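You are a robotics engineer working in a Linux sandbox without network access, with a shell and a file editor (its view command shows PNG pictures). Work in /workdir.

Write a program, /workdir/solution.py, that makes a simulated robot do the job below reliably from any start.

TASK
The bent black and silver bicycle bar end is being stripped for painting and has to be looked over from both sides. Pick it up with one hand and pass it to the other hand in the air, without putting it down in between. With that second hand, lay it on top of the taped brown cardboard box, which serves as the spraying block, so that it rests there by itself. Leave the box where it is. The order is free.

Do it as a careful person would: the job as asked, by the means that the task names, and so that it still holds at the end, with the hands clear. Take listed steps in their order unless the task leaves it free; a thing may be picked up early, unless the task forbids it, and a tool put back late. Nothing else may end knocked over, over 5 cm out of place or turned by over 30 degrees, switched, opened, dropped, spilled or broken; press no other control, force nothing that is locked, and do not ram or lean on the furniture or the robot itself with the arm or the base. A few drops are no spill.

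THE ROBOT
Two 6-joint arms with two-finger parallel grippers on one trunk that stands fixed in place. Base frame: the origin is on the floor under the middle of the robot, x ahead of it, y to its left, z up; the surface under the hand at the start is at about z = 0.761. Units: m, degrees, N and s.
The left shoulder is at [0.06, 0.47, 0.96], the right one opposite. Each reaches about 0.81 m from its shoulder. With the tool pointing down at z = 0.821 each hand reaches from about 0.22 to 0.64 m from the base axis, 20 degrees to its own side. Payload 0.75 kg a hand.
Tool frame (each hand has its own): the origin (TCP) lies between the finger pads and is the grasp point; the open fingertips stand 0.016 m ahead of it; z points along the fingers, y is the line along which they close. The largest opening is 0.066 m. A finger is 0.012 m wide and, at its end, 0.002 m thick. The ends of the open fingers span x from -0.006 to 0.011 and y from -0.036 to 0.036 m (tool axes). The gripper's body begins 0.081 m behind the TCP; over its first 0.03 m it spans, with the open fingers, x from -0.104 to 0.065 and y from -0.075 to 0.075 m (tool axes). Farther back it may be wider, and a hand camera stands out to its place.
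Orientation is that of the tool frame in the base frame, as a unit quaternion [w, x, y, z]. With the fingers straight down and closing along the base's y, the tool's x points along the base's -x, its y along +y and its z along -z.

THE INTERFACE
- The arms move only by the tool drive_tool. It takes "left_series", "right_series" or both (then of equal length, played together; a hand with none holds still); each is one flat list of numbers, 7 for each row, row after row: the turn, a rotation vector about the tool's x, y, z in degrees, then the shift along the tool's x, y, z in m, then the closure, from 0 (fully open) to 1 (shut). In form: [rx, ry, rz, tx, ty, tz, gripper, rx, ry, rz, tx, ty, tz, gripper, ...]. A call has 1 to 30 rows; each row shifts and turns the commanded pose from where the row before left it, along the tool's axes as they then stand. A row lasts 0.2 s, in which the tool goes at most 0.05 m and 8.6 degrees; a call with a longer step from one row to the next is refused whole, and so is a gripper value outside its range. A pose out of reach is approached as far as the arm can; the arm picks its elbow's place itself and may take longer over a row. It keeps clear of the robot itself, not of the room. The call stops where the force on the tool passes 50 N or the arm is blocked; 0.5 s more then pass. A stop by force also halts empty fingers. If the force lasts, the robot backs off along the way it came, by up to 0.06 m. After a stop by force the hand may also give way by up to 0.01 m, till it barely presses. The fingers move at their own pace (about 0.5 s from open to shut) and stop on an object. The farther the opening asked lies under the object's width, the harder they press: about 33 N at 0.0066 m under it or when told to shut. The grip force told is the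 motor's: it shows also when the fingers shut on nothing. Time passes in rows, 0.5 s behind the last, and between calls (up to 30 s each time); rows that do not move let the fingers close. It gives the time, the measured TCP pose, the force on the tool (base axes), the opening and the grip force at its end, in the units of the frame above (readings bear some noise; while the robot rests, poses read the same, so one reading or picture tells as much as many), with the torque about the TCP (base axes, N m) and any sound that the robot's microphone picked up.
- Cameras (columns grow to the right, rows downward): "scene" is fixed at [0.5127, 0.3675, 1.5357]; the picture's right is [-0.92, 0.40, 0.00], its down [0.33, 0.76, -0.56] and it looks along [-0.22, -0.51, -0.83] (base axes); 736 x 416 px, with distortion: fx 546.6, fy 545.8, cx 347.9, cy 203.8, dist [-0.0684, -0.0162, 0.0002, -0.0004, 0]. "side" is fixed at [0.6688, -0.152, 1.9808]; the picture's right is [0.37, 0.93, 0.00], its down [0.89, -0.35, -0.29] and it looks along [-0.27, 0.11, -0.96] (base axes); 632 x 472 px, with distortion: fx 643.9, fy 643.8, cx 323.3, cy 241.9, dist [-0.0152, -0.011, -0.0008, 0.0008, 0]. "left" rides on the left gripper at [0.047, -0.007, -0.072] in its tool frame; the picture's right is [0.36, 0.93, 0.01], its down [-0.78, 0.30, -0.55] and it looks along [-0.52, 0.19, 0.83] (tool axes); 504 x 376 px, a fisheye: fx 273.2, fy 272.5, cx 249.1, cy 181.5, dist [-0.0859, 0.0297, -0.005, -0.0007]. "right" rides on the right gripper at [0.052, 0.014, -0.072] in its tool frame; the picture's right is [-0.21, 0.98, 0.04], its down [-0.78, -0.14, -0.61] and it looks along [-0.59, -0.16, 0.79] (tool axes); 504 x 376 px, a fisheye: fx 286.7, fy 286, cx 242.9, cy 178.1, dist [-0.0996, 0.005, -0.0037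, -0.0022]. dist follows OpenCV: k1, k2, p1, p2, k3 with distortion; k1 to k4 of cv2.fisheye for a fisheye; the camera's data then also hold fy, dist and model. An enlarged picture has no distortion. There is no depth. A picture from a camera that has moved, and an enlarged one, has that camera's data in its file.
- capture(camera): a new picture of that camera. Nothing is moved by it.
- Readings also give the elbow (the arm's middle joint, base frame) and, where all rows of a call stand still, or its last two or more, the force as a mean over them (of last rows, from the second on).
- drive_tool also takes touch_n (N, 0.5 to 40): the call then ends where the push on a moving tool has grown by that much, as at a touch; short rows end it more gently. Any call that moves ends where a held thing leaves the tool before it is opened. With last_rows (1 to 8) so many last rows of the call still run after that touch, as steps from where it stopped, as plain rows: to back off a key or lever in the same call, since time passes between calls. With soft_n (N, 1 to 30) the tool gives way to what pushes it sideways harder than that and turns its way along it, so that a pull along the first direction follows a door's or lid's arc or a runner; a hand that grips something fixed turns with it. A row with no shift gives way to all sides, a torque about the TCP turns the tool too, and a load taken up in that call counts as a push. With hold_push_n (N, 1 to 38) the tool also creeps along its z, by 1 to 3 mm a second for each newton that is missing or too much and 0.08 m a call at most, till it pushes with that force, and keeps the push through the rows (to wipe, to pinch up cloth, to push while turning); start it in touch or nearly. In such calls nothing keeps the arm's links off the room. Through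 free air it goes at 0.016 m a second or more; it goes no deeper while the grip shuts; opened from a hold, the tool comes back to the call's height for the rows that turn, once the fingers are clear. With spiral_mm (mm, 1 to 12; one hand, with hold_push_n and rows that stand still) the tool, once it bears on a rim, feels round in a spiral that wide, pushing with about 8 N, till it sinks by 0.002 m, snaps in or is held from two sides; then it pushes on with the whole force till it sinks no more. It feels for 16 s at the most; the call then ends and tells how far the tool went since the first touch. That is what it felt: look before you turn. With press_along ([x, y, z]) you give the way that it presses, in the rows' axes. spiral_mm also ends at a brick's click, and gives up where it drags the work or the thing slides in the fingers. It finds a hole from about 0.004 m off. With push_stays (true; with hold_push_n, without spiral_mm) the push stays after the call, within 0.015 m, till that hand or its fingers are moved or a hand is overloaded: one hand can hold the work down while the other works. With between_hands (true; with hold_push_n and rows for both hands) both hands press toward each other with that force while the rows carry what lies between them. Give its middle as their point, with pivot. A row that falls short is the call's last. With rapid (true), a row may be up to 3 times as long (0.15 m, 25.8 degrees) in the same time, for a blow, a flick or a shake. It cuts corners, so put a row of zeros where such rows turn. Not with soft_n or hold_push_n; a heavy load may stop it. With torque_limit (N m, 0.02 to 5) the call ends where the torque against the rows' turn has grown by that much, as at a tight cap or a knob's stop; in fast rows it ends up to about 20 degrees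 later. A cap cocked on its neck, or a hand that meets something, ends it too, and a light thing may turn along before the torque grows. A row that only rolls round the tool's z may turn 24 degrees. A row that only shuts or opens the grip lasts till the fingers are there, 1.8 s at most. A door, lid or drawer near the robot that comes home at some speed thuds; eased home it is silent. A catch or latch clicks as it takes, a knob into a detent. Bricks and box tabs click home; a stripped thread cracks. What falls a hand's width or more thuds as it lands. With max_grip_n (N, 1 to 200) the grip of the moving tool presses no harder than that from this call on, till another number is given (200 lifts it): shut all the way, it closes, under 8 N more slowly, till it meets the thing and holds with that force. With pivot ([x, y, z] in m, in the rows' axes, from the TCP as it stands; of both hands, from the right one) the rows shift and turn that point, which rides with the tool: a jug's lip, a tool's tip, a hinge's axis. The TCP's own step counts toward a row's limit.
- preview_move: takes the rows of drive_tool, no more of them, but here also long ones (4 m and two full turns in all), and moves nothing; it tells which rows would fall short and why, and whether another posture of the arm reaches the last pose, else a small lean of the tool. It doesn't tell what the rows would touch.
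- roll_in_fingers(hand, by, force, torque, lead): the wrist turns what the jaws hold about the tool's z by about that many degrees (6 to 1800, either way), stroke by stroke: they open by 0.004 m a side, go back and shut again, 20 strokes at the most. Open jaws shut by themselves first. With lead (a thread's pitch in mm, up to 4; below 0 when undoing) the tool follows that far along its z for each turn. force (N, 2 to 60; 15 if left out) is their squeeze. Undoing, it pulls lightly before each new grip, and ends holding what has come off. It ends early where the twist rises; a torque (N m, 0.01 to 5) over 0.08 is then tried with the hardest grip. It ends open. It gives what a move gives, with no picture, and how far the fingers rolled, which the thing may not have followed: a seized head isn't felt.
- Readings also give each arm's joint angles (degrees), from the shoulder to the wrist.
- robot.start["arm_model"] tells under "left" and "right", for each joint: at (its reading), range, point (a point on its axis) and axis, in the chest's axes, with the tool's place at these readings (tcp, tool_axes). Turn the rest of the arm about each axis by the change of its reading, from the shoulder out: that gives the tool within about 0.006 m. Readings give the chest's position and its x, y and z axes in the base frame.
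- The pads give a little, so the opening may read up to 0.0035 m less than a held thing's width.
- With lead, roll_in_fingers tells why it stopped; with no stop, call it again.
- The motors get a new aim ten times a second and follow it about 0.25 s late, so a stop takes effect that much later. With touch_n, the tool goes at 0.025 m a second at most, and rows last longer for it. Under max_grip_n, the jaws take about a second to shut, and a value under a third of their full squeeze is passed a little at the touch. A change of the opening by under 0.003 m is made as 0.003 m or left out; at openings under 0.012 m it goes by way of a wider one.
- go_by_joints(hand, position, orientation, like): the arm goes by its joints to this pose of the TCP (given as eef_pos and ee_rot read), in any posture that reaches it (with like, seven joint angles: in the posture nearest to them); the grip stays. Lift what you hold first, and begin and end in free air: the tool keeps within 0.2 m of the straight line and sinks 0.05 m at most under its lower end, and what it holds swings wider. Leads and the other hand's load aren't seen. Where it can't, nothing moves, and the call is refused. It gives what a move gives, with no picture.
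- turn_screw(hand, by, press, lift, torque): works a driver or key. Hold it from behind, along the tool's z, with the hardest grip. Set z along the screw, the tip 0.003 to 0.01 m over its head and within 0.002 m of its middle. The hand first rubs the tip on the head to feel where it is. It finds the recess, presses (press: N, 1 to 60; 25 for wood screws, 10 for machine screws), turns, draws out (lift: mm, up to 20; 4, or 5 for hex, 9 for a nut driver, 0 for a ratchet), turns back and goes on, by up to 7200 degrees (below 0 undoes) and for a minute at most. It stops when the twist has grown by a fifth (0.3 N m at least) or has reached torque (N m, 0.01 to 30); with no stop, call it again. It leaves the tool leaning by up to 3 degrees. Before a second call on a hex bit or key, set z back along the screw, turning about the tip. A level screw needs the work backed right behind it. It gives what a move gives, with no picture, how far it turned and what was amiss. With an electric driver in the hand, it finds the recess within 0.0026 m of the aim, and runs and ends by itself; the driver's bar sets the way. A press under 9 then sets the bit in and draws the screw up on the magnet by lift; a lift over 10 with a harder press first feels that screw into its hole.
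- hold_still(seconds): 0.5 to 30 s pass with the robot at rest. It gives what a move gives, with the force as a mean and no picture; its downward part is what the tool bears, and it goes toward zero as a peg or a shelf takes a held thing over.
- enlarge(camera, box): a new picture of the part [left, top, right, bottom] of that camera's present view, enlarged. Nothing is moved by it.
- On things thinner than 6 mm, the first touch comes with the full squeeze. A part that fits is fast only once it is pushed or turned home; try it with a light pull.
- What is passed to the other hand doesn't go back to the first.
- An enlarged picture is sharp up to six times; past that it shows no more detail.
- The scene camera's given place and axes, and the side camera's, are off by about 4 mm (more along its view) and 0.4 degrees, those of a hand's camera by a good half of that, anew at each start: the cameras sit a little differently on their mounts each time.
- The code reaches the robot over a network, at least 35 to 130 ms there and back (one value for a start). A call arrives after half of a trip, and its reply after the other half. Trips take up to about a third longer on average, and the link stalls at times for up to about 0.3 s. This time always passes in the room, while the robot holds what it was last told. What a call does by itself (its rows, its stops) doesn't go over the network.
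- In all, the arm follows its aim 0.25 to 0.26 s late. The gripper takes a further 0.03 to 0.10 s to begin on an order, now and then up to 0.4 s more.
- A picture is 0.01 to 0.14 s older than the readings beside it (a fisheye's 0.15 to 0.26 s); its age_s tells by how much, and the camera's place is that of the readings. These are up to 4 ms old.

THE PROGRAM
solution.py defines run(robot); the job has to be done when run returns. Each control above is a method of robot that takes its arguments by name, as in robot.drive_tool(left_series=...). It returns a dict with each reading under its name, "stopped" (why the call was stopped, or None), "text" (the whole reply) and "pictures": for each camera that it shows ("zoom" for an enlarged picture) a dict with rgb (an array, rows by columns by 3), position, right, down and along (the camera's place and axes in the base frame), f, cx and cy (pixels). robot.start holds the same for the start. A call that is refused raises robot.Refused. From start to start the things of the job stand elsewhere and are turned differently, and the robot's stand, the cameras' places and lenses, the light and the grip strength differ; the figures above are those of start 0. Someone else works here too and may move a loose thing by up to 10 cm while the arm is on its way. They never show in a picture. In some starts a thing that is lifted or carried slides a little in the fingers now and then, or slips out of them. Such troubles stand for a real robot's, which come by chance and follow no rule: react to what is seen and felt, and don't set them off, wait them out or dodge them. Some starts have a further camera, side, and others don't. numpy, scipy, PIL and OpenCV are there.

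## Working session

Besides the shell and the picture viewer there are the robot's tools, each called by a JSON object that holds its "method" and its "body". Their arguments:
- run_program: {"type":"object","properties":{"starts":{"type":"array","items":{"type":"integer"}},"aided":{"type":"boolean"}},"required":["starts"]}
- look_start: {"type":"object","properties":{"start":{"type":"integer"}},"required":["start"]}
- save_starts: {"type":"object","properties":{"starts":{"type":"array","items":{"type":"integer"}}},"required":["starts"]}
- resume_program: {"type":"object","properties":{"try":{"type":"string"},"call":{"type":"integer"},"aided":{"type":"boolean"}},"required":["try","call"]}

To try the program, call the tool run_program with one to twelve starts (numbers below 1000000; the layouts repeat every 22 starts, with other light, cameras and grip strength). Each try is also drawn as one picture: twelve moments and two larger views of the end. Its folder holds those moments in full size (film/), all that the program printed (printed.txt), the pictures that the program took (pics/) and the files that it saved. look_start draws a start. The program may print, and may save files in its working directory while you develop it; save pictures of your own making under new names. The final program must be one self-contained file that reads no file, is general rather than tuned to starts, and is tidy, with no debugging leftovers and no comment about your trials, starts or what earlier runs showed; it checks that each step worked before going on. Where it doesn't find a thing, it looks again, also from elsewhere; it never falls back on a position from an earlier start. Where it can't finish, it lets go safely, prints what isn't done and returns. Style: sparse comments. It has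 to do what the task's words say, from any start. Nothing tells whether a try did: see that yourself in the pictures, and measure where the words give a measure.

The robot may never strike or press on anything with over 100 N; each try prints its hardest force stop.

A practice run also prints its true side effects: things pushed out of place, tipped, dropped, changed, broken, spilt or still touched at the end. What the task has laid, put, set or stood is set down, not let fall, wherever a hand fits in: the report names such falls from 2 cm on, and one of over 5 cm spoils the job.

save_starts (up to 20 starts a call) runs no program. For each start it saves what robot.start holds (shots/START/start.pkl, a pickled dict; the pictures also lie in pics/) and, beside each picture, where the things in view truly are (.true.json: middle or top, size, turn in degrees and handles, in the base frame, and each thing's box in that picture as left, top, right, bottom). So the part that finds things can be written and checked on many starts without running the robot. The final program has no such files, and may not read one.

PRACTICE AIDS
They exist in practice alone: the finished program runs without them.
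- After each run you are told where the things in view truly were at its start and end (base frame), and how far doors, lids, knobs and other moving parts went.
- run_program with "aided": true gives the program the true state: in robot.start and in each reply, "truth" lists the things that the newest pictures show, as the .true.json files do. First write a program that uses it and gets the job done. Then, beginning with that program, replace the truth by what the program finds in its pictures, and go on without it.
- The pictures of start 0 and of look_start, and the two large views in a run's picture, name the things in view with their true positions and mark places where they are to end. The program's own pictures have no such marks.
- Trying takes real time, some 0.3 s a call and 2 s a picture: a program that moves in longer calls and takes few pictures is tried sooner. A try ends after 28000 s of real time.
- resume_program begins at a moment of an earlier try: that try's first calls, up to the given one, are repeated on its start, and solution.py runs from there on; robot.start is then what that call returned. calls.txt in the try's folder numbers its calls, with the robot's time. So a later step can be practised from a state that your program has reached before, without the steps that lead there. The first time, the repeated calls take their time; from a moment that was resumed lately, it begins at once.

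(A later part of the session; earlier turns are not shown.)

{"method": "run_program", "body": {"starts": [0,13,17], "aided": true}}

```text
start 0: the program ran to its end; ended at 12 s after 1 calls; force stops 0; side effects: none; picture: runs/014_start0/film.png
truly, at the start (base frame, m): left bar end middle [0.436, 0.071, 0.775], turned -78.0 degrees; sanding disc carton middle [0.45, -0.161, 0.798], turned -146.0 degrees; hand brush middle [0.497, -0.395, 0.8], turned 6.0 degrees; pinch bolt middle [0.39, 0.153, 0.782], turned -78.0 degrees; filter door middle [0.698, -0.275, 0.963], turned to 0.0 degrees (shut 0.0, open 110.0); extractor switch middle [0.694, -0.395, 1.05], turned to -0.0 degrees (shut 0.0, open 50.0); filter cartridge middle [0.758, -0.277, 0.943], turned -84.0 degrees; dust drawer middle [0.738, -0.279, 0.833], slid to 0.0 (shut 0.0, open 0.09); polishing mop middle [0.541, 0.233, 0.784], turned -115.0 degrees; steel plate middle [0.561, -0.573, 0.763], turned -75.0 degrees
truly, at the end (base frame, m): left bar end middle [0.436, 0.071, 0.775], turned -78.0 degrees; sanding disc carton middle [0.45, -0.161, 0.798], turned -146.0 degrees; hand brush middle [0.497, -0.395, 0.8], turned 6.0 degrees; pinch bolt middle [0.39, 0.153, 0.782], turned -78.0 degrees; extractor switch middle [0.694, -0.395, 1.05], turned to -0.0 degrees (shut 0.0, open 50.0); filter door middle [0.698, -0.275, 0.963], turned to 0.0 degrees (shut 0.0, open 110.0); alloy bar middle [0.456, -0.626, 0.765], turned -47.0 degrees; polishing mop middle [0.541, 0.233, 0.784], turned -115.0 degrees; steel plate middle [0.561, -0.573, 0.763], turned -75.0 degrees
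truly, parts that move: filter door turns from 0 (shut) to 110 (open) degrees: 0 at the start, 0 to 0 on the way, 0 at the end; extractor switch turns from 0 (shut) to 50 (open) degrees: -0 at the start, -0 to -0 on the way, -0 at the end; dust drawer slides from 0 (shut) to 90 (open) mm: 0 at the start, 0 to 0 on the way, 0 at the end
Traceback (most recent call last):
  File "solution.py", line 1302, in run
    with contextlib.redirect_stdout(_o): _run(_L)
                                         ~~~~^^^^
  File "solution.py", line 1230, in run
    if job.do():
       ~~~~~~^^
  File "solution.py", line 1212, in do
    self.pick(arm)
    ~~~~~~~~~^^^^^
  File "solution.py", line 1261, in new
    r=old(*a,**k)
  File "solution.py", line 1078, in pick
    grasp, planned = self.choose_grasp(arm), self.bar.pose
                     ~~~~~~~~~~~~~~~~~^^^^^
  File "solution.py", line 996, in choose_grasp
    free = self.room(apply(self.bar.pose @ grasp.pose, HAND_POINTS))[:, 1:].min() > 0.015
           ~~~~~~~~~~~~~~~~~~~~~~~~~~~~~~~~~~~~~~~~~~~~~~~~~~~~~~~~~^^^^^^^
IndexError: too many indices for array: array is 1-dimensional, but 2 were indexed

start 13: the program ran to its end; ended at 13 s after 1 calls; force stops 0; side effects: none; picture: runs/014_start13/film.png
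truly, at the start (base frame, m): left bar end middle [0.499, 0.045, 0.767], turned -71.0 degrees; sanding disc carton middle [0.428, -0.22, 0.789], turned 96.0 degrees; pinch bolt middle [0.442, 0.121, 0.774], turned -71.0 degrees; filter door middle [0.643, -0.386, 0.955], turned to 0.0 degrees (shut 0.0, open 110.0); hand brush middle [0.429, -0.481, 0.792], turned -1.0 degrees; extractor switch middle [0.625, -0.505, 1.042], turned to -0.0 degrees (shut 0.0, open 50.0); filter cartridge middle [0.703, -0.395, 0.935], turned -91.0 degrees; dust drawer middle [0.682, -0.395, 0.825], slid to 0.0 (shut 0.0, open 0.09)
truly, at the end (base frame, m): left bar end middle [0.499, 0.045, 0.767], turned -71.0 degrees; sanding disc carton middle [0.428, -0.22, 0.789], turned 96.0 degrees; hand brush middle [0.429, -0.481, 0.792], turned -1.0 degrees; pinch bolt middle [0.442, 0.121, 0.774], turned -71.0 degrees; filter door middle [0.643, -0.386, 0.955], turned to 0.0 degrees (shut 0.0, open 110.0); extractor switch middle [0.625, -0.505, 1.042], turned to -0.0 degrees (shut 0.0, open 50.0); filter cartridge middle [0.703, -0.395, 0.935], turned -91.0 degrees; dust drawer middle [0.682, -0.395, 0.825], slid to 0.0 (shut 0.0, open 0.09); alloy bar middle [0.362, -0.705, 0.757], turned -81.0 degrees
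truly, parts that move: filter door turns from 0 (shut) to 110 (open) degrees: 0 at the start, 0 to 0 on the way, 0 at the end; extractor switch turns from 0 (shut) to 50 (open) degrees: -0 at the start, -0 to -0 on the way, -0 at the end; dust drawer slides from 0 (shut) to 90 (open) mm: 0 at the start, 0 to 0 on the way, 0 at the end
Traceback (most recent call last):
  File "solution.py", line 1302, in run
    with contextlib.redirect_stdout(_o): _run(_L)
                                         ~~~~^^^^
  File "solution.py", line 1230, in run
    if job.do():
       ~~~~~~^^
  File "solution.py", line 1212, in do
    self.pick(arm)
    ~~~~~~~~~^^^^^
  File "solution.py", line 1261, in new
    r=old(*a,**k)
  File "solution.py", line 1078, in pick
    grasp, planned = self.choose_grasp(arm), self.bar.pose
                     ~~~~~~~~~~~~~~~~~^^^^^
  File "solution.py", line 996, in choose_grasp
    free = self.room(apply(self.bar.pose @ grasp.pose, HAND_POINTS))[:, 1:].min() > 0.015
           ~~~~~~~~~~~~~~~~~~~~~~~~~~~~~~~~~~~~~~~~~~~~~~~~~~~~~~~~~^^^^^^^
IndexError: too many indices for array: array is 1-dimensional, but 2 were indexed

start 17: the program ran to its end; ended at 15 s after 1 calls; force stops 0; side effects: none; picture: runs/014_start17/film.png
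truly, at the start (base frame, m): left bar end middle [0.449, 0.138, 0.783], turned 160.0 degrees; sanding disc carton middle [0.457, -0.23, 0.804], turned -69.0 degrees; pinch bolt middle [0.543, 0.134, 0.789], turned 160.0 degrees; hex key middle [0.617, 0.263, 0.771], turned -35.0 degrees; polishing mop middle [0.69, 0.148, 0.791], turned -59.0 degrees; bar of polishing compound middle [0.578, 0.4, 0.781], turned -40.0 degrees
truly, at the end (base frame, m): left bar end middle [0.449, 0.138, 0.783], turned 160.0 degrees; sanding disc carton middle [0.457, -0.23, 0.804], turned -69.0 degrees; hand brush middle [0.498, -0.396, 0.807], turned 6.0 degrees; pinch bolt middle [0.543, 0.134, 0.789], turned 160.0 degrees; extractor switch middle [0.696, -0.395, 1.057], turned to -0.0 degrees (shut 0.0, open 50.0); filter door middle [0.7, -0.276, 0.97], turned to 0.0 degrees (shut 0.0, open 110.0); hex key middle [0.617, 0.263, 0.771], turned -35.0 degrees; alloy bar middle [0.468, -0.637, 0.772], turned -99.0 degrees; polishing mop middle [0.69, 0.148, 0.791], turned -59.0 degrees; bar of polishing compound middle [0.578, 0.4, 0.781], turned -40.0 degrees
truly, parts that move: extractor switch turns from 0 (shut) to 50 (open) degrees: -0 at the start, -0 to -0 on the way, -0 at the end; filter door turns from 0 (shut) to 110 (open) degrees: 0 at the start, 0 to 0 on the way, 0 at the end
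Traceback (most recent call last):
  File "solution.py", line 1302, in run
    with contextlib.redirect_stdout(_o): _run(_L)
                                         ~~~~^^^^
  File "solution.py", line 1230, in run
    if job.do():
       ~~~~~~^^
  File "solution.py", line 1212, in do
    self.pick(arm)
    ~~~~~~~~~^^^^^
  File "solution.py", line 1261, in new
    r=old(*a,**k)
  File "solution.py", line 1078, in pick
    grasp, planned = self.choose_grasp(arm), self.bar.pose
                     ~~~~~~~~~~~~~~~~~^^^^^
  File "solution.py", line 996, in choose_grasp
    free = self.room(apply(self.bar.pose @ grasp.pose, HAND_POINTS))[:, 1:].min() > 0.015
           ~~~~~~~~~~~~~~~~~~~~~~~~~~~~~~~~~~~~~~~~~~~~~~~~~~~~~~~~~^^^^^^^
IndexError: too many indices for array: array is 1-dimensional, but 2 were indexed
```

```bash
cd /workdir && wc -l dev/p_*.py && cat dev/p_job.py
```

```text
   86 dev/p_aided.py
  200 dev/p_arm.py
   19 dev/p_exp.py
  398 dev/p_fit.py
    4 dev/p_flip.py
   73 dev/p_geom.py
  436 dev/p_job.py
   74 dev/p_log.py
   35 dev/p_plan.py
   91 dev/p_view.py
 1416 total


# ------------------------------------------------------------------ the job

def face_of(pose):
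    return 0 if pose[2, 1] > 0.9 else int(np.sign(pose[2, 2]))


def differ(a, b, metres, degrees):
    return np.linalg.norm(a[:3, 3] - b[:3, 3]) > metres or np.linalg.norm(rotvec(a[:3, :3] @ b[:3, :3].T)) > np.radians(degrees)


def seated(held):
    """The pose in the tool frame to lay the bar end with. If it hangs steeply, the box turns it in the fingers."""
    up = held[:3, 2] * -np.sign(held[2, 2] - held[0, 2])
    return tilt(y=max(np.degrees(np.arctan2(up[0], -up[2])) - 42, 0)) @ held


def partner(first, face):
    """The most upright grasp that leaves room for the first hand, whose pose is given in the bar's frame."""
    return min(((g.pitch / 22) ** 2 + (g.roll / 13) ** 2 + shortfall(hands_apart(first, g.pose), 0.028, 0.004), g)
               for g in grasps(face, (15, 20, 25, 30, 35), (-18, -12, -6, 0, 9, 18)))


class Job:
    def __init__(self, robot):
        self.robot, self.state = robot, dict(robot.start)
        self.arms = self.left, self.right = Arm(self, "left"), Arm(self, "right")
        pictures = robot.start["pictures"]
        self.fixed = [name for name in ("scene", "side") if name in pictures]
        self.views = [View(name, pictures[name]) for name in self.fixed] + [arm.view(pictures[arm.name]) for arm in self.arms]
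        self.bar = self.box = self.front = self.home = None
        self.face = self.proper_face = None  # the side that was up when it was last picked, and at first
        self.passed = self.laid = False
        self.tried = Counter()

    def call(self, control, **arguments):
        try:
            reply = getattr(self.robot, control)(**arguments)
        except self.robot.Refused as refusal:
            raise Mishap(f"{control} was refused: {refusal}")
        self.state.update(reply)
        return reply

    # ---- looking

    @property
    def bench(self):
        return self.box.middle[2] - Box.size[2] * self.box.size[2]

    def fixed_views(self):
        return [View(name, self.call("capture", camera=name)["pictures"][name]) for name in self.fixed]

    def sight(self, arm, belief, view=None, **options):
        """Find the thing with a hand's camera, which also tells how that hand's readings are off."""
        seen = belief.update(view or arm.view(), colour=0.4, **options)
        if seen:
            arm.error = belief.errors[arm.name]
        return seen

    def lined_up(self, arm, grasp, tolerance):
        return (np.abs(inverse(arm.pose) @ arm.as_read(self.bar.pose @ grasp.pose))[:3, 3] < tolerance).all()

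    def check_hold(self, arm):
        """See how the bar end sits in the fingers now; gives the view, with the bar end masked out."""
        view = arm.view()
        if not arm.holds:
            raise Mishap(f"the bar end slipped out of the {arm.name} hand")
        drooped = [tilt(y=-droop) @ arm.held for droop in (0, 20, 40)]
        score, slid = max((fit_in_hand(view, held, self.bar.size, 1.0) for held in drooped), key=lambda fit: fit[0])
        if score > fit_in_hand(view, arm.held, self.bar.size, 0.03)[0] + 0.05:
            arm.held = slid
        view.hide(apply(view.tool @ arm.held, Bar.spine()[0]), Bar.tube + 0.002)
        view.hide(apply(view.tool @ arm.held, [[0, 0, 0], [Bar.lug_at / 2, 0, 0]]), Bar.ring + 0.005)
        return view

    def survey(self):
        """Find the box and, unless a hand has it, the bar end; if need be from other places of the hands."""
        earlier = []
        for places in ((), (0.34, -0.34), (0.08, -0.34), (0.5, -0.08), (0.22, -0.5)):
            for arm, y in sorted(zip(self.arms, places), key=lambda p: -abs(p[1])):
                with suppress(Mishap):
                    self.park(arm, y)
            views = self.views or self.fixed_views() + [self.check_hold(a) if a.holds else a.view() for a in self.arms]
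            self.views = None
            box_seen = self.find_box(views + earlier)
            if box_seen:
                self.front = self.front or self.find_front(views + earlier)
                if self.left.holds or self.right.holds or self.find_bar(views + earlier):
                    return
            earlier += views[len(self.fixed):]
        raise Mishap("the bar end isn't to be seen" if box_seen else "the box isn't to be seen")

    def find_box(self, views):
        box = self.box and track(self.box, views) or search(Box, views, lambda view: Box.candidates(view, BENCH_Z))
        self.box = box or self.box
        return box is not None

    def find_bar(self, views):
        """It may lie on the bench or on the box, or lean against something."""
        def findings():
            if self.laid:
                yield track(self.bar, views)
            yield search(Bar, views, lambda view: Bar.candidates(view, self.bench))
            yield search(Bar, views, lambda view: Bar.around(self.box.middle, self.box.middle[2], 0.06), 2.0)
            if self.bar:
                yield search(Bar, views, lambda view: Bar.around(self.bar.middle, self.bench, 0.14))
            yield search(Bar, views, lambda view: Bar.candidates(view, self.bench + 0.03), 15.0)

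        found = []
        for bar in filter(None, findings()):
            found.append(bar)
            if bar.score > SURE or self.laid:
                break
        self.bar = max(found, key=lambda bar: bar.score, default=self.bar)
        if found and self.home is None:
            self.home, self.proper_face = self.bar.middle, face_of(self.bar.pose) or 1
        return bool(found)

    def find_front(self, views):
        """How far ahead the room is free: up to the handles of the green dust extractor."""
        edges = []
        for view in views:
            plan = Plan(view, np.array([0.7, -0.2, self.bench]), (0.3, 0.45), 0.005)
            red, green, blue = np.moveaxis(plan.log - view.bench_colour, -1, 0)
            mask = (green - red > 0.18) & (green - blue > 0.1) & plan.free
            mask = cv2.morphologyEx(mask.astype(np.uint8), cv2.MORPH_OPEN, np.ones((5, 5), np.uint8)) > 0
            edge = np.percentile(plan.points[mask][:, 0], 1) if mask.sum() > 200 else -np.inf
            if edge > view.camera[0, 3]:
                edges.append(edge)
        return max(min(edges, default=0.0), self.box.middle[0] + 0.09) - 0.045

    # ---- planning

    @property
    def spot(self):
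        """Where the hands meet: over the open bench beside the box."""
        return np.array([np.clip(self.front - 0.16, 0.34, 0.43), np.clip(self.box.middle[1] + 0.2, 0.0, 0.05), self.bench + 0.115])

    def room(self, points):
        """How far the points stay from the bench, the box, the extractor and the robot's own platform."""
        x, _, z = points.T
        size = Box.size * self.box.size
        to_box = outside(apply(inverse(self.box.pose), points), size * [-0.5, -0.5, -1], size * [0.5, 0.5, 0])
        return np.min([z - self.bench - CLUTTER, to_box, self.front - x, np.maximum(x - PLATFORM_X, z - PLATFORM_Z)], axis=1)

    def way(self, arm, goal, *beyond):
        """The best route to the goal and its cost: roomy, short, and with the bar end staying over the bench."""
        points, middle = HAND_POINTS, np.zeros(3)
        height = max(arm.aim[2, 3], goal[2, 3], self.box.middle[2] + 0.06)
        spot = [np.clip(self.front - 0.2, 0.3, 0.42), np.clip(goal[1, 3], -0.22, 0.22) + 0.08 * arm.side, height]
        plans = [([], middle), ([arm.within_roll(frame(pose[:3, :3], spot)) for pose in (arm.aim, goal)], middle)]
        if arm.holds:
            points, middle = np.vstack([points, apply(arm.held, Bar.ends)]), apply(arm.held, Bar.middle)
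            spot = np.r_[self.spot[:2], apply(arm.aim, middle)[2]]
            turned = [arm.within_roll(frame(pose[:3, :3], spot) @ shift(*-middle)) for pose in (arm.aim, goal)]
            plans += [([], middle), ([], middle / 2), (turned, middle)]
        ways = [(np.inf, None)]
        for stops, pivot in plans:
            route, q = arm.route([*stops, goal, *beyond], pivot=pivot)
            if route:
                room = np.array([self.room(apply(pose, points)) for pose in route])
                cost = shortfall(room.min(0), np.minimum(room[[0, -1]].min(0), 0.025), 0.01) + len(route) / 30
                cost += shortfall(arm.leeway(q), 0.2, 0.1) + shortfall(q[4], 0.44, 0.1)
                ahead = np.array([apply(pose, middle)[0] for pose in route])
                ways.append((cost + arm.holds * shortfall(ahead.min(), ahead[[0, -1]].min(), 0.03), route))
        return min(ways, key=lambda w: w[0])

    def travel(self, arm, goal):
        route = self.way(arm, arm.within_reach(goal))[1]
        if route is None:
            raise Mishap(f"the {arm.name} hand finds no way to {np.round(goal[:3, 3], 3)}")
        arm.follow(route)

    def cheapest(self, options, further_cost):
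        best, least = None, np.inf
        for cost, option in sorted(options, key=lambda o: o[0]):
            if cost >= least:
                break
            cost += further_cost(option)
            if cost < least:
                best, least = option, cost
        if best is None:
            raise Mishap("the place is out of reach")
        return best

    def can_grasp(self, arm, grasp):
        goal = self.bar.pose @ grasp.pose
        if arm.overreach(shift(z=0.03) @ goal)[0] > 0.008:
            return False
        return self.way(arm, arm.within_reach(shift(z=0.12) @ goal), arm.within_roll(goal))[1] is not None

    def choose_grasp(self, arm):
        face, options = face_of(self.bar.pose), []
        if face == -self.proper_face:
            # It has fallen on its other side. Only a slanting hold of the leg lets the hand stand it up again.
            _, grasp = grasps(face, [30], [0])
            self.tried["turn"] += 1
            free = self.room(apply(self.bar.pose @ grasp.pose, HAND_POINTS))[:, 1:].min() > 0.015
            if free and self.tried["turn"] <= 3 and self.can_grasp(arm, grasp):
                return grasp
            self.proper_face = face
        for grasp in grasps(face, (-20, -10, 0, 5, 10, 15, 20, 30), (-32, -24, -16, -8, 0, 8, 16, 24, 32)):
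            goal = self.bar.pose @ grasp.pose
            pitch, roll = np.degrees(np.arcsin(goal[2, :2]))
            cost = (pitch / 15) ** 2 + (roll / 6) ** 2 + 4 * (grasp.end == "leg") + 3 * self.tried[grasp.end] ** 2
            cost += shortfall(-arm.overreach(shift(z=0.03) @ goal)[0], 0.005, 0.005)
            options.append((cost + shortfall(self.room(apply(goal, HAND_POINTS)), 0.02, 0.005), grasp))

        def further_cost(grasp):
            if not self.can_grasp(arm, grasp):
                return np.inf
            return partner(grasp.pose, face)[0] if face and not self.passed else 0.0

        return self.cheapest(options, further_cost)

    def choose_place(self, arm, held, places):
        """The best of some poses of the bar end, each given with a cost, by the hand's room and way."""
        options = []
        for cost, pose in places:
            excess = arm.overreach(shift(z=0.03) @ pose @ inverse(held))[0]
            if excess < 0.008:
                cost += shortfall(self.room(apply(pose @ inverse(held), HAND_POINTS)), 0.03, 0.01)
                cost += shortfall(self.front - apply(pose, Bar.ends)[:, 0], -0.01, 0.02)
                options.append((cost + shortfall(-excess, 0.01, 0.01), pose))

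        def further_cost(pose):
            goal = arm.as_read(pose @ inverse(held))
            return self.way(arm, arm.within_reach(self.over(goal, pose)), arm.within_roll(goal))[0]

        return self.cheapest(options, further_cost)

    def places_on_box(self):
        """Poses in the middle of the box's top; the nearer its edges the bar end bears, the more they cost."""
        for yaw in np.radians(np.arange(0, 360, 10)):
            rest = Bar.lying(np.zeros(3), yaw, self.face, 0.0)
            feet = apply(rest, Bar.feet)[:, :2]
            margin = ((Box.size * self.box.size)[:2] - np.ptp(feet, axis=0)).min() / 2
            if margin > -0.005:
                yield shortfall(margin, 0.016, 0.005), self.box.pose @ shift(*-(feet.min(0) + feet.max(0)) / 2) @ rest

    def places_on_bench(self, face, lean):
        """Poses on the open bench, near where the bar end lay at first."""
        for yaw in np.radians(np.arange(0, 360, 15)):
            pose = Bar.lying([self.spot[0], self.home[1]], yaw, face, self.bench) @ tilt(x=lean)
            yield shortfall(self.room(apply(pose, Bar.ends))[:, 1], 0.06, 0.01), pose

    def over(self, goal, bar):
        """The hand's goal, raised so that a bar end that lay there would clear the box."""
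        return shift(z=max(self.box.middle[2] + 0.06 - bar[2, 3], 0.055)) @ goal

    # ---- steps

    def park(self, arm, y):
        self.travel(arm, frame(axes(-heading(0), -UP), [self.spot[0] if arm.holds else 0.3, y, BENCH_Z + 0.25]))
        arm.error = np.zeros(6)

    def lift(self, arm):
        """Raise a held bar end till all of it is higher than the box."""
        lack = self.box.middle[2] + 0.025 - apply(arm.true_pose @ arm.held, Bar.ends)[:, 2].min()
        if lack > 0:
            arm.move(arm.within_reach(shift(z=lack + 0.02) @ arm.aim), stride=0.012)

    def rise(self, arm):
        lack = self.bench + 0.24 - arm.pose[2, 3]
        if lack > 0.03:
            arm.move(arm.within_reach(shift(z=min(lack, 0.12)) @ arm.aim @ shift(z=-0.02)), stride=0.012)

    def withdraw(self, arm):
        """Take an empty hand up from the work, and aside."""
        arm.let_go()
        self.rise(arm)
        if arm.side * arm.pose[1, 3] < 0.28:
            self.travel(arm, frame(arm.aim[:3, :3], [0.33, 0.3 * arm.side, self.bench + 0.24]))
        arm.error = np.zeros(6)

    def pick(self, arm):
        other = self.left if arm is self.right else self.right
        if other.side * (other.pose[1, 3] - self.bar.middle[1]) < 0.33 or other.side * other.pose[1, 3] < 0.28:
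            self.park(other, other.side * max(0.34, other.side * self.bar.middle[1] + 0.33))
        grasp, planned = self.choose_grasp(arm), self.bar.pose
        goal = planned @ grasp.pose
        arm.closure = 0.3 if grasp.roll else 0.15
        self.travel(arm, shift(*(0.12 * UP + 0.03 * goal[:3, 0])) @ goal)
        self.bar.loosen()
        if not self.sight(arm, self.bar, reach=0.05) or differ(planned, self.bar.pose, 0.035, 15):
            raise Mishap("the bar end isn't where it was")
        arm.settle(arm.within_roll(arm.as_read(shift(z=0.05) @ self.bar.pose @ grasp.pose)), 0.008)
        if not self.sight(arm, self.bar, reach=0.02, turn=6):
            raise Mishap("the bar end isn't under the hand")
        goal = arm.within_roll(arm.as_read(self.bar.pose @ grasp.pose))
        arm.touch_down(goal, 0.008)
        if not self.sight(arm, self.bar, reach=0.02, turn=6) or not self.lined_up(arm, grasp, (0.012, 0.016, 0.014)):
            raise Mishap("the bar end isn't between the fingers")
        self.tried[grasp.end] += 1
        arm.take(grasp, snags=3)
        self.tried[grasp.end], self.face = 0, face_of(self.bar.pose)
        arm.move(arm.within_reach(self.over(goal, self.bar.pose)), stride=0.012)
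        self.check_hold(arm)

    def hand_over(self):
        left, right = self.arms
        self.lift(left)
        grasp = partner(inverse(left.held), self.face)[1]
        level = axes(heading(0), self.face * UP)
        inward = level @ grasp.pose[:3, 0]
        R = rot((np.radians(115) - np.arctan2(inward[1], inward[0])) * UP) @ level
        offered = frame(R, self.spot - R @ Bar.middle)
        offered[1, 3] -= 1.4 * max(right.overreach(offered @ grasp.pose)[0] + 0.06, 0)
        lowest = min(apply(offered @ hand, HAND_POINTS)[:, 2].min() for hand in (inverse(left.held), grasp.pose))
        offered[2, 3] += max(self.box.middle[2] + 0.04 - lowest, 0)
        self.travel(left, left.as_read(offered @ inverse(left.held)))
        self.check_hold(left)
        grasp = partner(inverse(left.held), self.face)[1]
        self.bar = Belief(Bar, left.true_pose @ left.held, 0.008, 6, self.bar.size)

        def goal():
            return right.as_read(self.bar.pose @ grasp.pose)

        self.travel(right, shift(z=0.07) @ goal() @ shift(z=-0.03))
        for back in (0.04, 0.001, 0.001, 0.001, None):
            if not self.sight(right, self.bar):
                raise Mishap("the right hand doesn't see the bar end")
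            if self.lined_up(right, grasp, (0.006, 0.005, 0.005)):
                break
            if back is None:
                raise Mishap("the right hand can't line up with the bar end")
            right.settle(goal() @ shift(z=-back))
        if not left.holds:
            raise Mishap("the bar end slipped out of the left hand")
        right.take(grasp)
        left.let_go()
        self.passed = right.holds
        self.withdraw(left)

    def lay(self):
        arm = self.right
        self.check_hold(arm)
        planned = self.box.pose
        rest = inverse(planned) @ self.choose_place(arm, seated(arm.held), self.places_on_box())

        def goal():
            return arm.within_roll(arm.as_read(self.box.pose @ rest @ inverse(seated(arm.held))))

        droop = apply(planned @ rest, Bar.ends)[:, 2].min() - apply(goal() @ arm.held, Bar.ends)[:, 2].min()
        self.lift(arm)
        self.travel(arm, shift(z=max(droop, 0)) @ self.over(goal(), planned @ rest))
        view = self.check_hold(arm)
        self.find_box(self.fixed_views() + [view])
        if not self.sight(arm, self.box, view) or differ(planned, self.box.pose, 0.035, 15):
            raise Mishap("the box isn't where it was")
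        arm.settle(shift(z=0.03) @ goal(), 0.006)
        if not self.sight(arm, self.box, self.check_hold(arm), reach=0.02, turn=6):
            raise Mishap("the box isn't under the hand")
        touch = arm.touch_down(goal(), 0.025)
        if touch is None:
            raise Mishap("the bar end didn't meet the box")
        arm.lift_off(touch, 0.003)
        if not arm.holds:
            raise Mishap("the bar end slipped out of the right hand")
        self.bar = Belief(Bar, arm.true_pose @ arm.held, 0.005, 3, self.bar.size)
        arm.let_go(0.42)
        self.laid = True
        self.rise(arm)
        above = arm.view()
        self.withdraw(arm)
        self.views = self.fixed_views() + [above]

    def set_down(self, arm, face, lean=0):
        self.lift(arm)
        place = self.choose_place(arm, arm.held, self.places_on_bench(face, lean))
        goal = arm.as_read(place @ inverse(arm.held))
        self.travel(arm, self.over(goal, place))
        arm.touch_down(arm.within_roll(goal), 0.025)
        self.bar.pose = place
        arm.let_go(0.35)
        arm.move(arm.aim @ shift(z=-0.04), stride=0.007)
        self.withdraw(arm)

    def turn_back(self, arm):
        """A quarter turn toward its proper side: stand it up, or if it stood, set it down leaning that way."""
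        self.set_down(arm, 0, self.proper_face * (4 if self.face else -40))

    def rests_on_box(self):
        feet = apply(inverse(self.box.pose) @ self.bar.pose, Bar.feet)
        return (np.abs(feet - Bar.tube * UP) < Box.size * self.box.size * [0.5, 0.5, 0] + 0.02).all()

    def recover(self):
        """Take empty hands out of the way, and lift one that holds the bar end."""
        for arm in sorted(self.arms[::-1], key=lambda a: a.holds):
            with suppress(Mishap):
                if arm.holds:
                    self.lift(arm)
                elif self.box:
                    self.withdraw(arm)

    def give_up(self):
        for arm in self.arms:
            if arm.holds:
                with suppress(Mishap):
                    self.set_down(arm, self.face)
        print("Not done: " + ("" if self.passed else "the bar end wasn't passed to the other hand, and ")
              + "the bar end isn't seen resting on the box.")

    def do(self):
        mishaps = Counter()
        for _ in range(16):
            try:
                self.survey()
                if self.laid and self.rests_on_box():
                    return True
                self.laid = False
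                arm = self.right if self.passed else self.left
                if not arm.holds:
                    self.pick(arm)
                if self.face != self.proper_face:
                    self.turn_back(arm)
                    continue
                if not self.passed:
                    self.hand_over()
                self.lay()
            except Mishap as mishap:
                print(f"Setback: {mishap}")
                self.recover()
                mishaps[str(mishap)] += 1
                if mishaps[str(mishap)] > 4:
                    break
        return False


def run(robot):
    job = Job(robot)
    if job.do():
        print("Done: the bar end went from the left hand to the right and rests on the box.")
    else:
        job.give_up()
```

```bash
cd /workdir && cat dev/p_plan.py dev/t_dry.py dev/p_flip.py dev/p_log.py dev/build.sh dev/ed.py
```

```text
# ------------------------------------------------------------------- grasps

# Boxes round a hand, in its tool frame: plate, wrist, bracket, camera, finger roots.
HAND = np.array([[(-0.03, -0.075, -0.11), (0.03, 0.075, -0.081)], [(-0.035, -0.035, -0.23), (0.035, 0.035, -0.11)],
                 [(-0.108, -0.025, -0.14), (-0.03, 0.025, -0.081)], [(0.03, -0.028, -0.1), (0.065, 0.028, -0.066)],
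                 [(-0.025, -0.053, -0.081), (0.03, 0.053, -0.035)]])
HAND_POINTS = np.vstack([low + (high - low) * np.array(list(np.ndindex(3, 4, 3))) / [2, 3, 2] for low, high in HAND])

Grasp = namedtuple("Grasp", "end pitch roll pose")


def outside(points, low, high):
    """Signed distances of points from a box."""
    d = np.maximum(low - points, points - high)
    return np.linalg.norm(np.maximum(d, 0), axis=-1) + np.minimum(d.max(-1), 0)


def hands_apart(a, b):
    return min(outside(apply(T, HAND_POINTS)[:, None], HAND[:, 0], HAND[:, 1]).min() for T in (inverse(a) @ b, inverse(b) @ a))


def shortfall(values, wanted, scale):
    return float(np.sum((np.maximum(wanted - values, 0) / scale) ** 2))


def grasps(face, pitches, rolls):
    """Tool poses in the bar's frame, from above. Each hand leans out over its own end, so two fit side by side."""
    leg, down = heading(Bar.bend), -face * UP if face else -heading(np.pi / 2)
    for end, place, inward in (("ring", 0.035 * heading(0), heading(0)), ("leg", Bar.corner + 0.046 * leg, -leg)):
        for pitch in pitches:
            for roll in rolls:
                R = axes(inward, down) @ rot(np.radians([roll, 0, 0])) @ rot(np.radians([0, pitch, 0]))
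                yield Grasp(end, pitch, roll, frame(R, place))
# kinematic dry run with perfect perception
from lib import *
from multiprocessing import Pool
class Fake:
    class Refused(Exception): pass
    def __init__(s,st): s.start=st
    def drive_tool(s,**k):
        h=list(k)[0].split('_')[0]; a=getattr(s.job,h); o=s.job.left if h=='right' else s.job.right; T=a.pose; q=a.joints
        for w in np.array(k[h+'_series']).reshape(-1,7):
            assert np.linalg.norm(w[:3])<8.6 and np.linalg.norm(w[3:6])<.05
            T=T@frame(rot(np.radians(w[:3])),w[3:6]); q=a.solve(T,q); s.rows+=1; s.q5=min(getattr(s,'q5',9),q[4])
            s.room=np.minimum(s.room,s.job.room(apply(T,HAND_POINTS))+[CLUTTER,0,s.door-0.04-s.job.front,0]); s.apart=min(s.apart,hands_apart(T,o.pose))
            if a.held is not None: s.near=min(getattr(s,'near',9),apply(T@a.held,Bar.middle)[0]-s.door); s.far=min(s.far,s.door-apply(T@a.held,Bar.ends)[:,0].max())
        j=np.zeros(7); j[a.used]=np.degrees(q); x,y,z,ww=Rotation.from_matrix(T[:3,:3]).as_quat()
        return {h+'_ee_rot':[ww,x,y,z],h+'_eef_pos':T[:3,3],h+'_joint angles':j,h+'_finger_gap':max(0.022,0.066*(1-w[6])),'stopped':None,'text':''}
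VIEW=Arm.view
def one(s):
    T=truth(s); zt=T['sanding disc carton']['foot_top_z'][0]; r=Fake(load(s)); j=r.job=Job(r); r.rows=0; r.room=np.ones(4); r.apart=r.far=1
    r.door=(T.get('filter door') or truth(s+22)['filter door'])['centre'][0]
    P,S=truebox(T['sanding disc carton']); j.box=Belief(Box,P,0.001,1,S); j.bar=Belief(Bar,truebar(T['left bar end'],zt),0.001,1); j.front=j.find_front(j.views)
    j.sight=lambda *a,**k:True; j.check_hold=lambda a:None; j.fixed_views=lambda:[]; j.find_box=lambda v:True; Arm.view=lambda a,p=None,old=VIEW: old(a,p) if p else None
    out=[f'{s:2d}']
    def td(a,g,b): a.settle(g); return g[:3,3]
    Arm.touch_down=td
    def tk(a,g,snags=0): a.grip(1); a.held=inverse(g.pose); out.append(f'{g.end[0]}{g.pitch}/{g.roll}')
    Arm.take=tk
    cr=j.choose_rest
    def cr2(seat):
        rest=cr(seat); f=apply(rest,Bar.feet)[:,:2]; x=(j.box.pose@rest@inverse(j.right.held))[:3,0]; out.append('m%.0f hd %.0f'%(1000*((Box.size*S)[:2]/2-np.abs(f)).min(),np.degrees(np.arctan2(x[1],x[0])))); return rest
    j.choose_rest=cr2
    try:
        for f in (lambda:j.pick(j.left),j.hand_over,j.lay):
            t=time.time(); r.rows=0; f(); out.append(f'[{r.rows} {time.time()-t:.0f}s]')
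    except Mishap as e: out.append('MISHAP '+str(e))
    return ' '.join(out)+' room %s apart %.0f far %.0f near %.0f q5 %.0f'%(np.round(1000*r.room).astype(int),1000*r.apart,1000*r.far,1000*r.near,np.degrees(r.q5))
if __name__=='__main__':
  with Pool(2) as p:
    for o in p.imap(one,range(22)): print(o)

def _fb(r,j,v):
    if r and not hasattr(j,'_f'): j._f=1; j.proper_face=-1
_wrap(Job,'find_bar',_fb)


import pickle as _pk, traceback as _tb
np.set_printoptions(precision=4, suppress=True, linewidth=200)
_run = run
_ims = []
_T = {}
class _Log:
    def __init__(s, robot): s.r = robot; s.start = robot.start; s.Refused = robot.Refused; s.log = [('start', {}, robot.start)]
    def __getattr__(s, n):
        def f(**k):
            r = getattr(s.r, n)(**k); s.log.append((n, k, r))
            if r.get('pictures'): _T.update({t['name']: t for t in r.get('truth') or []})
            if r.get('stopped') or r.get('heard'): print('   #', len(s.log) - 1, (r.get('stopped') or '')[:110], r.get('heard') or '')
            return r
        return f
def _draw(v,shape,pose,size,txt,out=300):
    P=shape.outline(apply(inverse(pose),v.camera[:3,3]))[0]*size; px=v.project(apply(pose,P)); ok=v.sees(apply(pose,P))
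    q=np.clip(px,0,[v.width,v.height]); c=(q.min(0)+q.max(0))/2; h=max((q.max(0)-q.min(0)).max()*0.6,20); k=out/2/h
    im=cv2.warpAffine((255*(v.rgb[...,::-1]/255)**.7).astype('u1'),np.array([[k,0,out/2-k*c[0]],[0,k,out/2-k*c[1]]]),(out,out),flags=cv2.INTER_CUBIC)
    for p,o in zip((px-c)*k+out/2,ok): cv2.circle(im,tuple(int(round(a*8)) for a in np.clip(p,-999,999)),7,(0,255,0) if o else (0,0,255),-1,cv2.LINE_AA,3)
    cv2.putText(im,txt,(3,out-6),0,0.45,(0,255,255),1); _ims.append(im)
_quiet=[0]
def _wrap(owner,name,after=None,before=None):
    old=owner[name] if isinstance(owner,dict) else getattr(owner,name)
    def new(*a,**k):
        if before: before(*a,**k)
        r=old(*a,**k)
        if after: after(r,*a,**k)
        return r
    owner.__setitem__(name,new) if isinstance(owner,dict) else setattr(owner,name,new)
def _n(): return len(_L.log)-1
def _six(e): return ' '.join('%.0f'%v for v in e[:3]*1000)+' | '+' '.join('%.1f'%v for v in np.degrees(e[3:6]))
def _pose(b): return '%s yaw %.0f tilt %.0f'%(np.round(apply(b.pose,[.07,.0295,0]) if b.shape is Bar else b.middle,3),np.degrees(np.arctan2(b.pose[1,0],b.pose[0,0])),np.degrees(np.arccos(min(b.pose[2,2],1))))
def _truth(shape):
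    t=_T.get('left bar end' if shape is Bar else 'sanding disc carton'); return f"T {t['centre']} {t['yaw']} {t['tilt']}" if t else ''
_best=[None]
def _ref(f,b,view,*a):
    if _best[0] is None or f.score>_best[0][0].score: _best[0]=(f,b.moved(f.x))
def _upd(ok,b,view,*a,**k):
    if _quiet[0] or k.get('colour')==0.0: return
    if _best[0] is None: print(_n(),' fit',b.shape.__name__,view.name,'unseen'); return
    f,(P,sz)=_best[0]; lk=b.shape.likeness(view,P)
    print(_n(),' fit',b.shape.__name__,view.name,'ok' if ok else 'FAIL','%.2f lk %.1f sh %.2f'%(f.score,lk,f.share),'err',_six(b.errors[view.name]) if ok else '',' ',_pose(b),_truth(b.shape))
    if view.tool is not None or view.picture.get('dist') is None: _draw(view,b.shape,P,sz,f'{_n()} {view.name} {f.score:.2f} {lk:.1f} {ok}')
def _srch(b,shape,views,g,*a):
    _quiet[0]=0; print(_n(),'search',shape.__name__,a,b and (_pose(b),[round(float(v),2) for k,v in b.scores.items()]),_truth(shape))
_wrap(Belief,'refine',_ref); _wrap(Belief,'update',_upd,lambda *a,**k:_best.__setitem__(0,None))
_wrap(globals(),'search',_srch,lambda *a:_quiet.__setitem__(0,1))
def _st(a): return f"{a.name} {np.round(a.pose[:3,3],3)} F {a.job.state[a.name+'_contact_force']} gap {a.gap} t {a.job.state['time']}"
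_wrap(Arm,'touch_down',lambda r,a,g,*b:print(_n(),'touch',r is not None,'off',np.round(1000*(a.pose-g)[:3,3]),_st(a)))
_wrap(Arm,'take',lambda r,a,g,**k:print(_n(),'took',g[:3],_st(a)))
_wrap(Arm,'settle',lambda r,a,g,*b:print(_n(),'  settle',a.name,np.round(1000*(a.pose-g)[:3,3]),np.round(np.degrees(rotvec(a.pose[:3,:3]@g[:3,:3].T)))))
_H=[]
_wrap(globals(),'fit_in_hand',lambda r,*a:_H.append(round(float(r[0]),2)))
def _held(v,j,a):
    v=View(v.name,v.picture,a.mount,a.gap); P=v.tool@a.held; b=Belief(Bar,a.true_pose@a.held,0,0)
    print(_n(),' hold',a.name,_H,'pitch %.0f'%np.degrees(np.arctan2(abs(a.held[0,2]),abs(a.held[2,2]))),_pose(b),_truth(Bar)); _H.clear(); _draw(v,Bar,P,j.bar.size,f'{_n()} hold')
_wrap(Job,'check_hold',_held)
_wrap(Arm,'lift_off',lambda r,a,*b:print(_n(),'  liftoff',_st(a)))
_wrap(Job,'survey',None,lambda j:print(_n(),'== survey'))
for _m in ('pick','hand_over','lay','set_down'): _wrap(Job,_m,None,lambda j,*a,_m=_m:print(_n(),'==',_m,'front %.3f bench %.3f t %.0f'%(j.front,j.bench,j.state['time'])))
def run(robot):
    global _L
    _L = _Log(robot); _T.update({t['name']: t for t in robot.start.get('truth') or []})
    import io, contextlib
    _o = io.StringIO()
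    try:
        with contextlib.redirect_stdout(_o): _run(_L)
    except Exception: print(_tb.format_exc())
    _pk.dump(_L.log, open('log.pkl', 'wb'))
    open("out.txt", "w").write(_o.getvalue()); print("".join(l[:(5 if l[0]=='D' else 90)].rstrip()+'\n' for l in _o.getvalue().splitlines(True) if l[0].isupper()))
    if _ims:
        _ims.extend([_ims[0]*0]*(-len(_ims)%5)); cv2.imwrite('fits.png',np.vstack([np.hstack(_ims[i:i+5]) for i in range(0,len(_ims),5)]))
cd /workdir/dev; cat p_geom.py p_view.py p_fit.py p_arm.py p_plan.py p_job.py $1 > ../solution.py; wc -l ../solution.py
def sub(f,pairs):
    f='/workdir/dev/'+f; s=open(f).read()
    for a,b in pairs:
        if isinstance(a,tuple):
            i=s.index(a[0]); j=s.index(a[1],i) if a[1] else len(s); s=s[:i]+b+s[j:]
        else:
            assert a in s,a; s=s.replace(a,b)
    open(f,'w').write(s)
```

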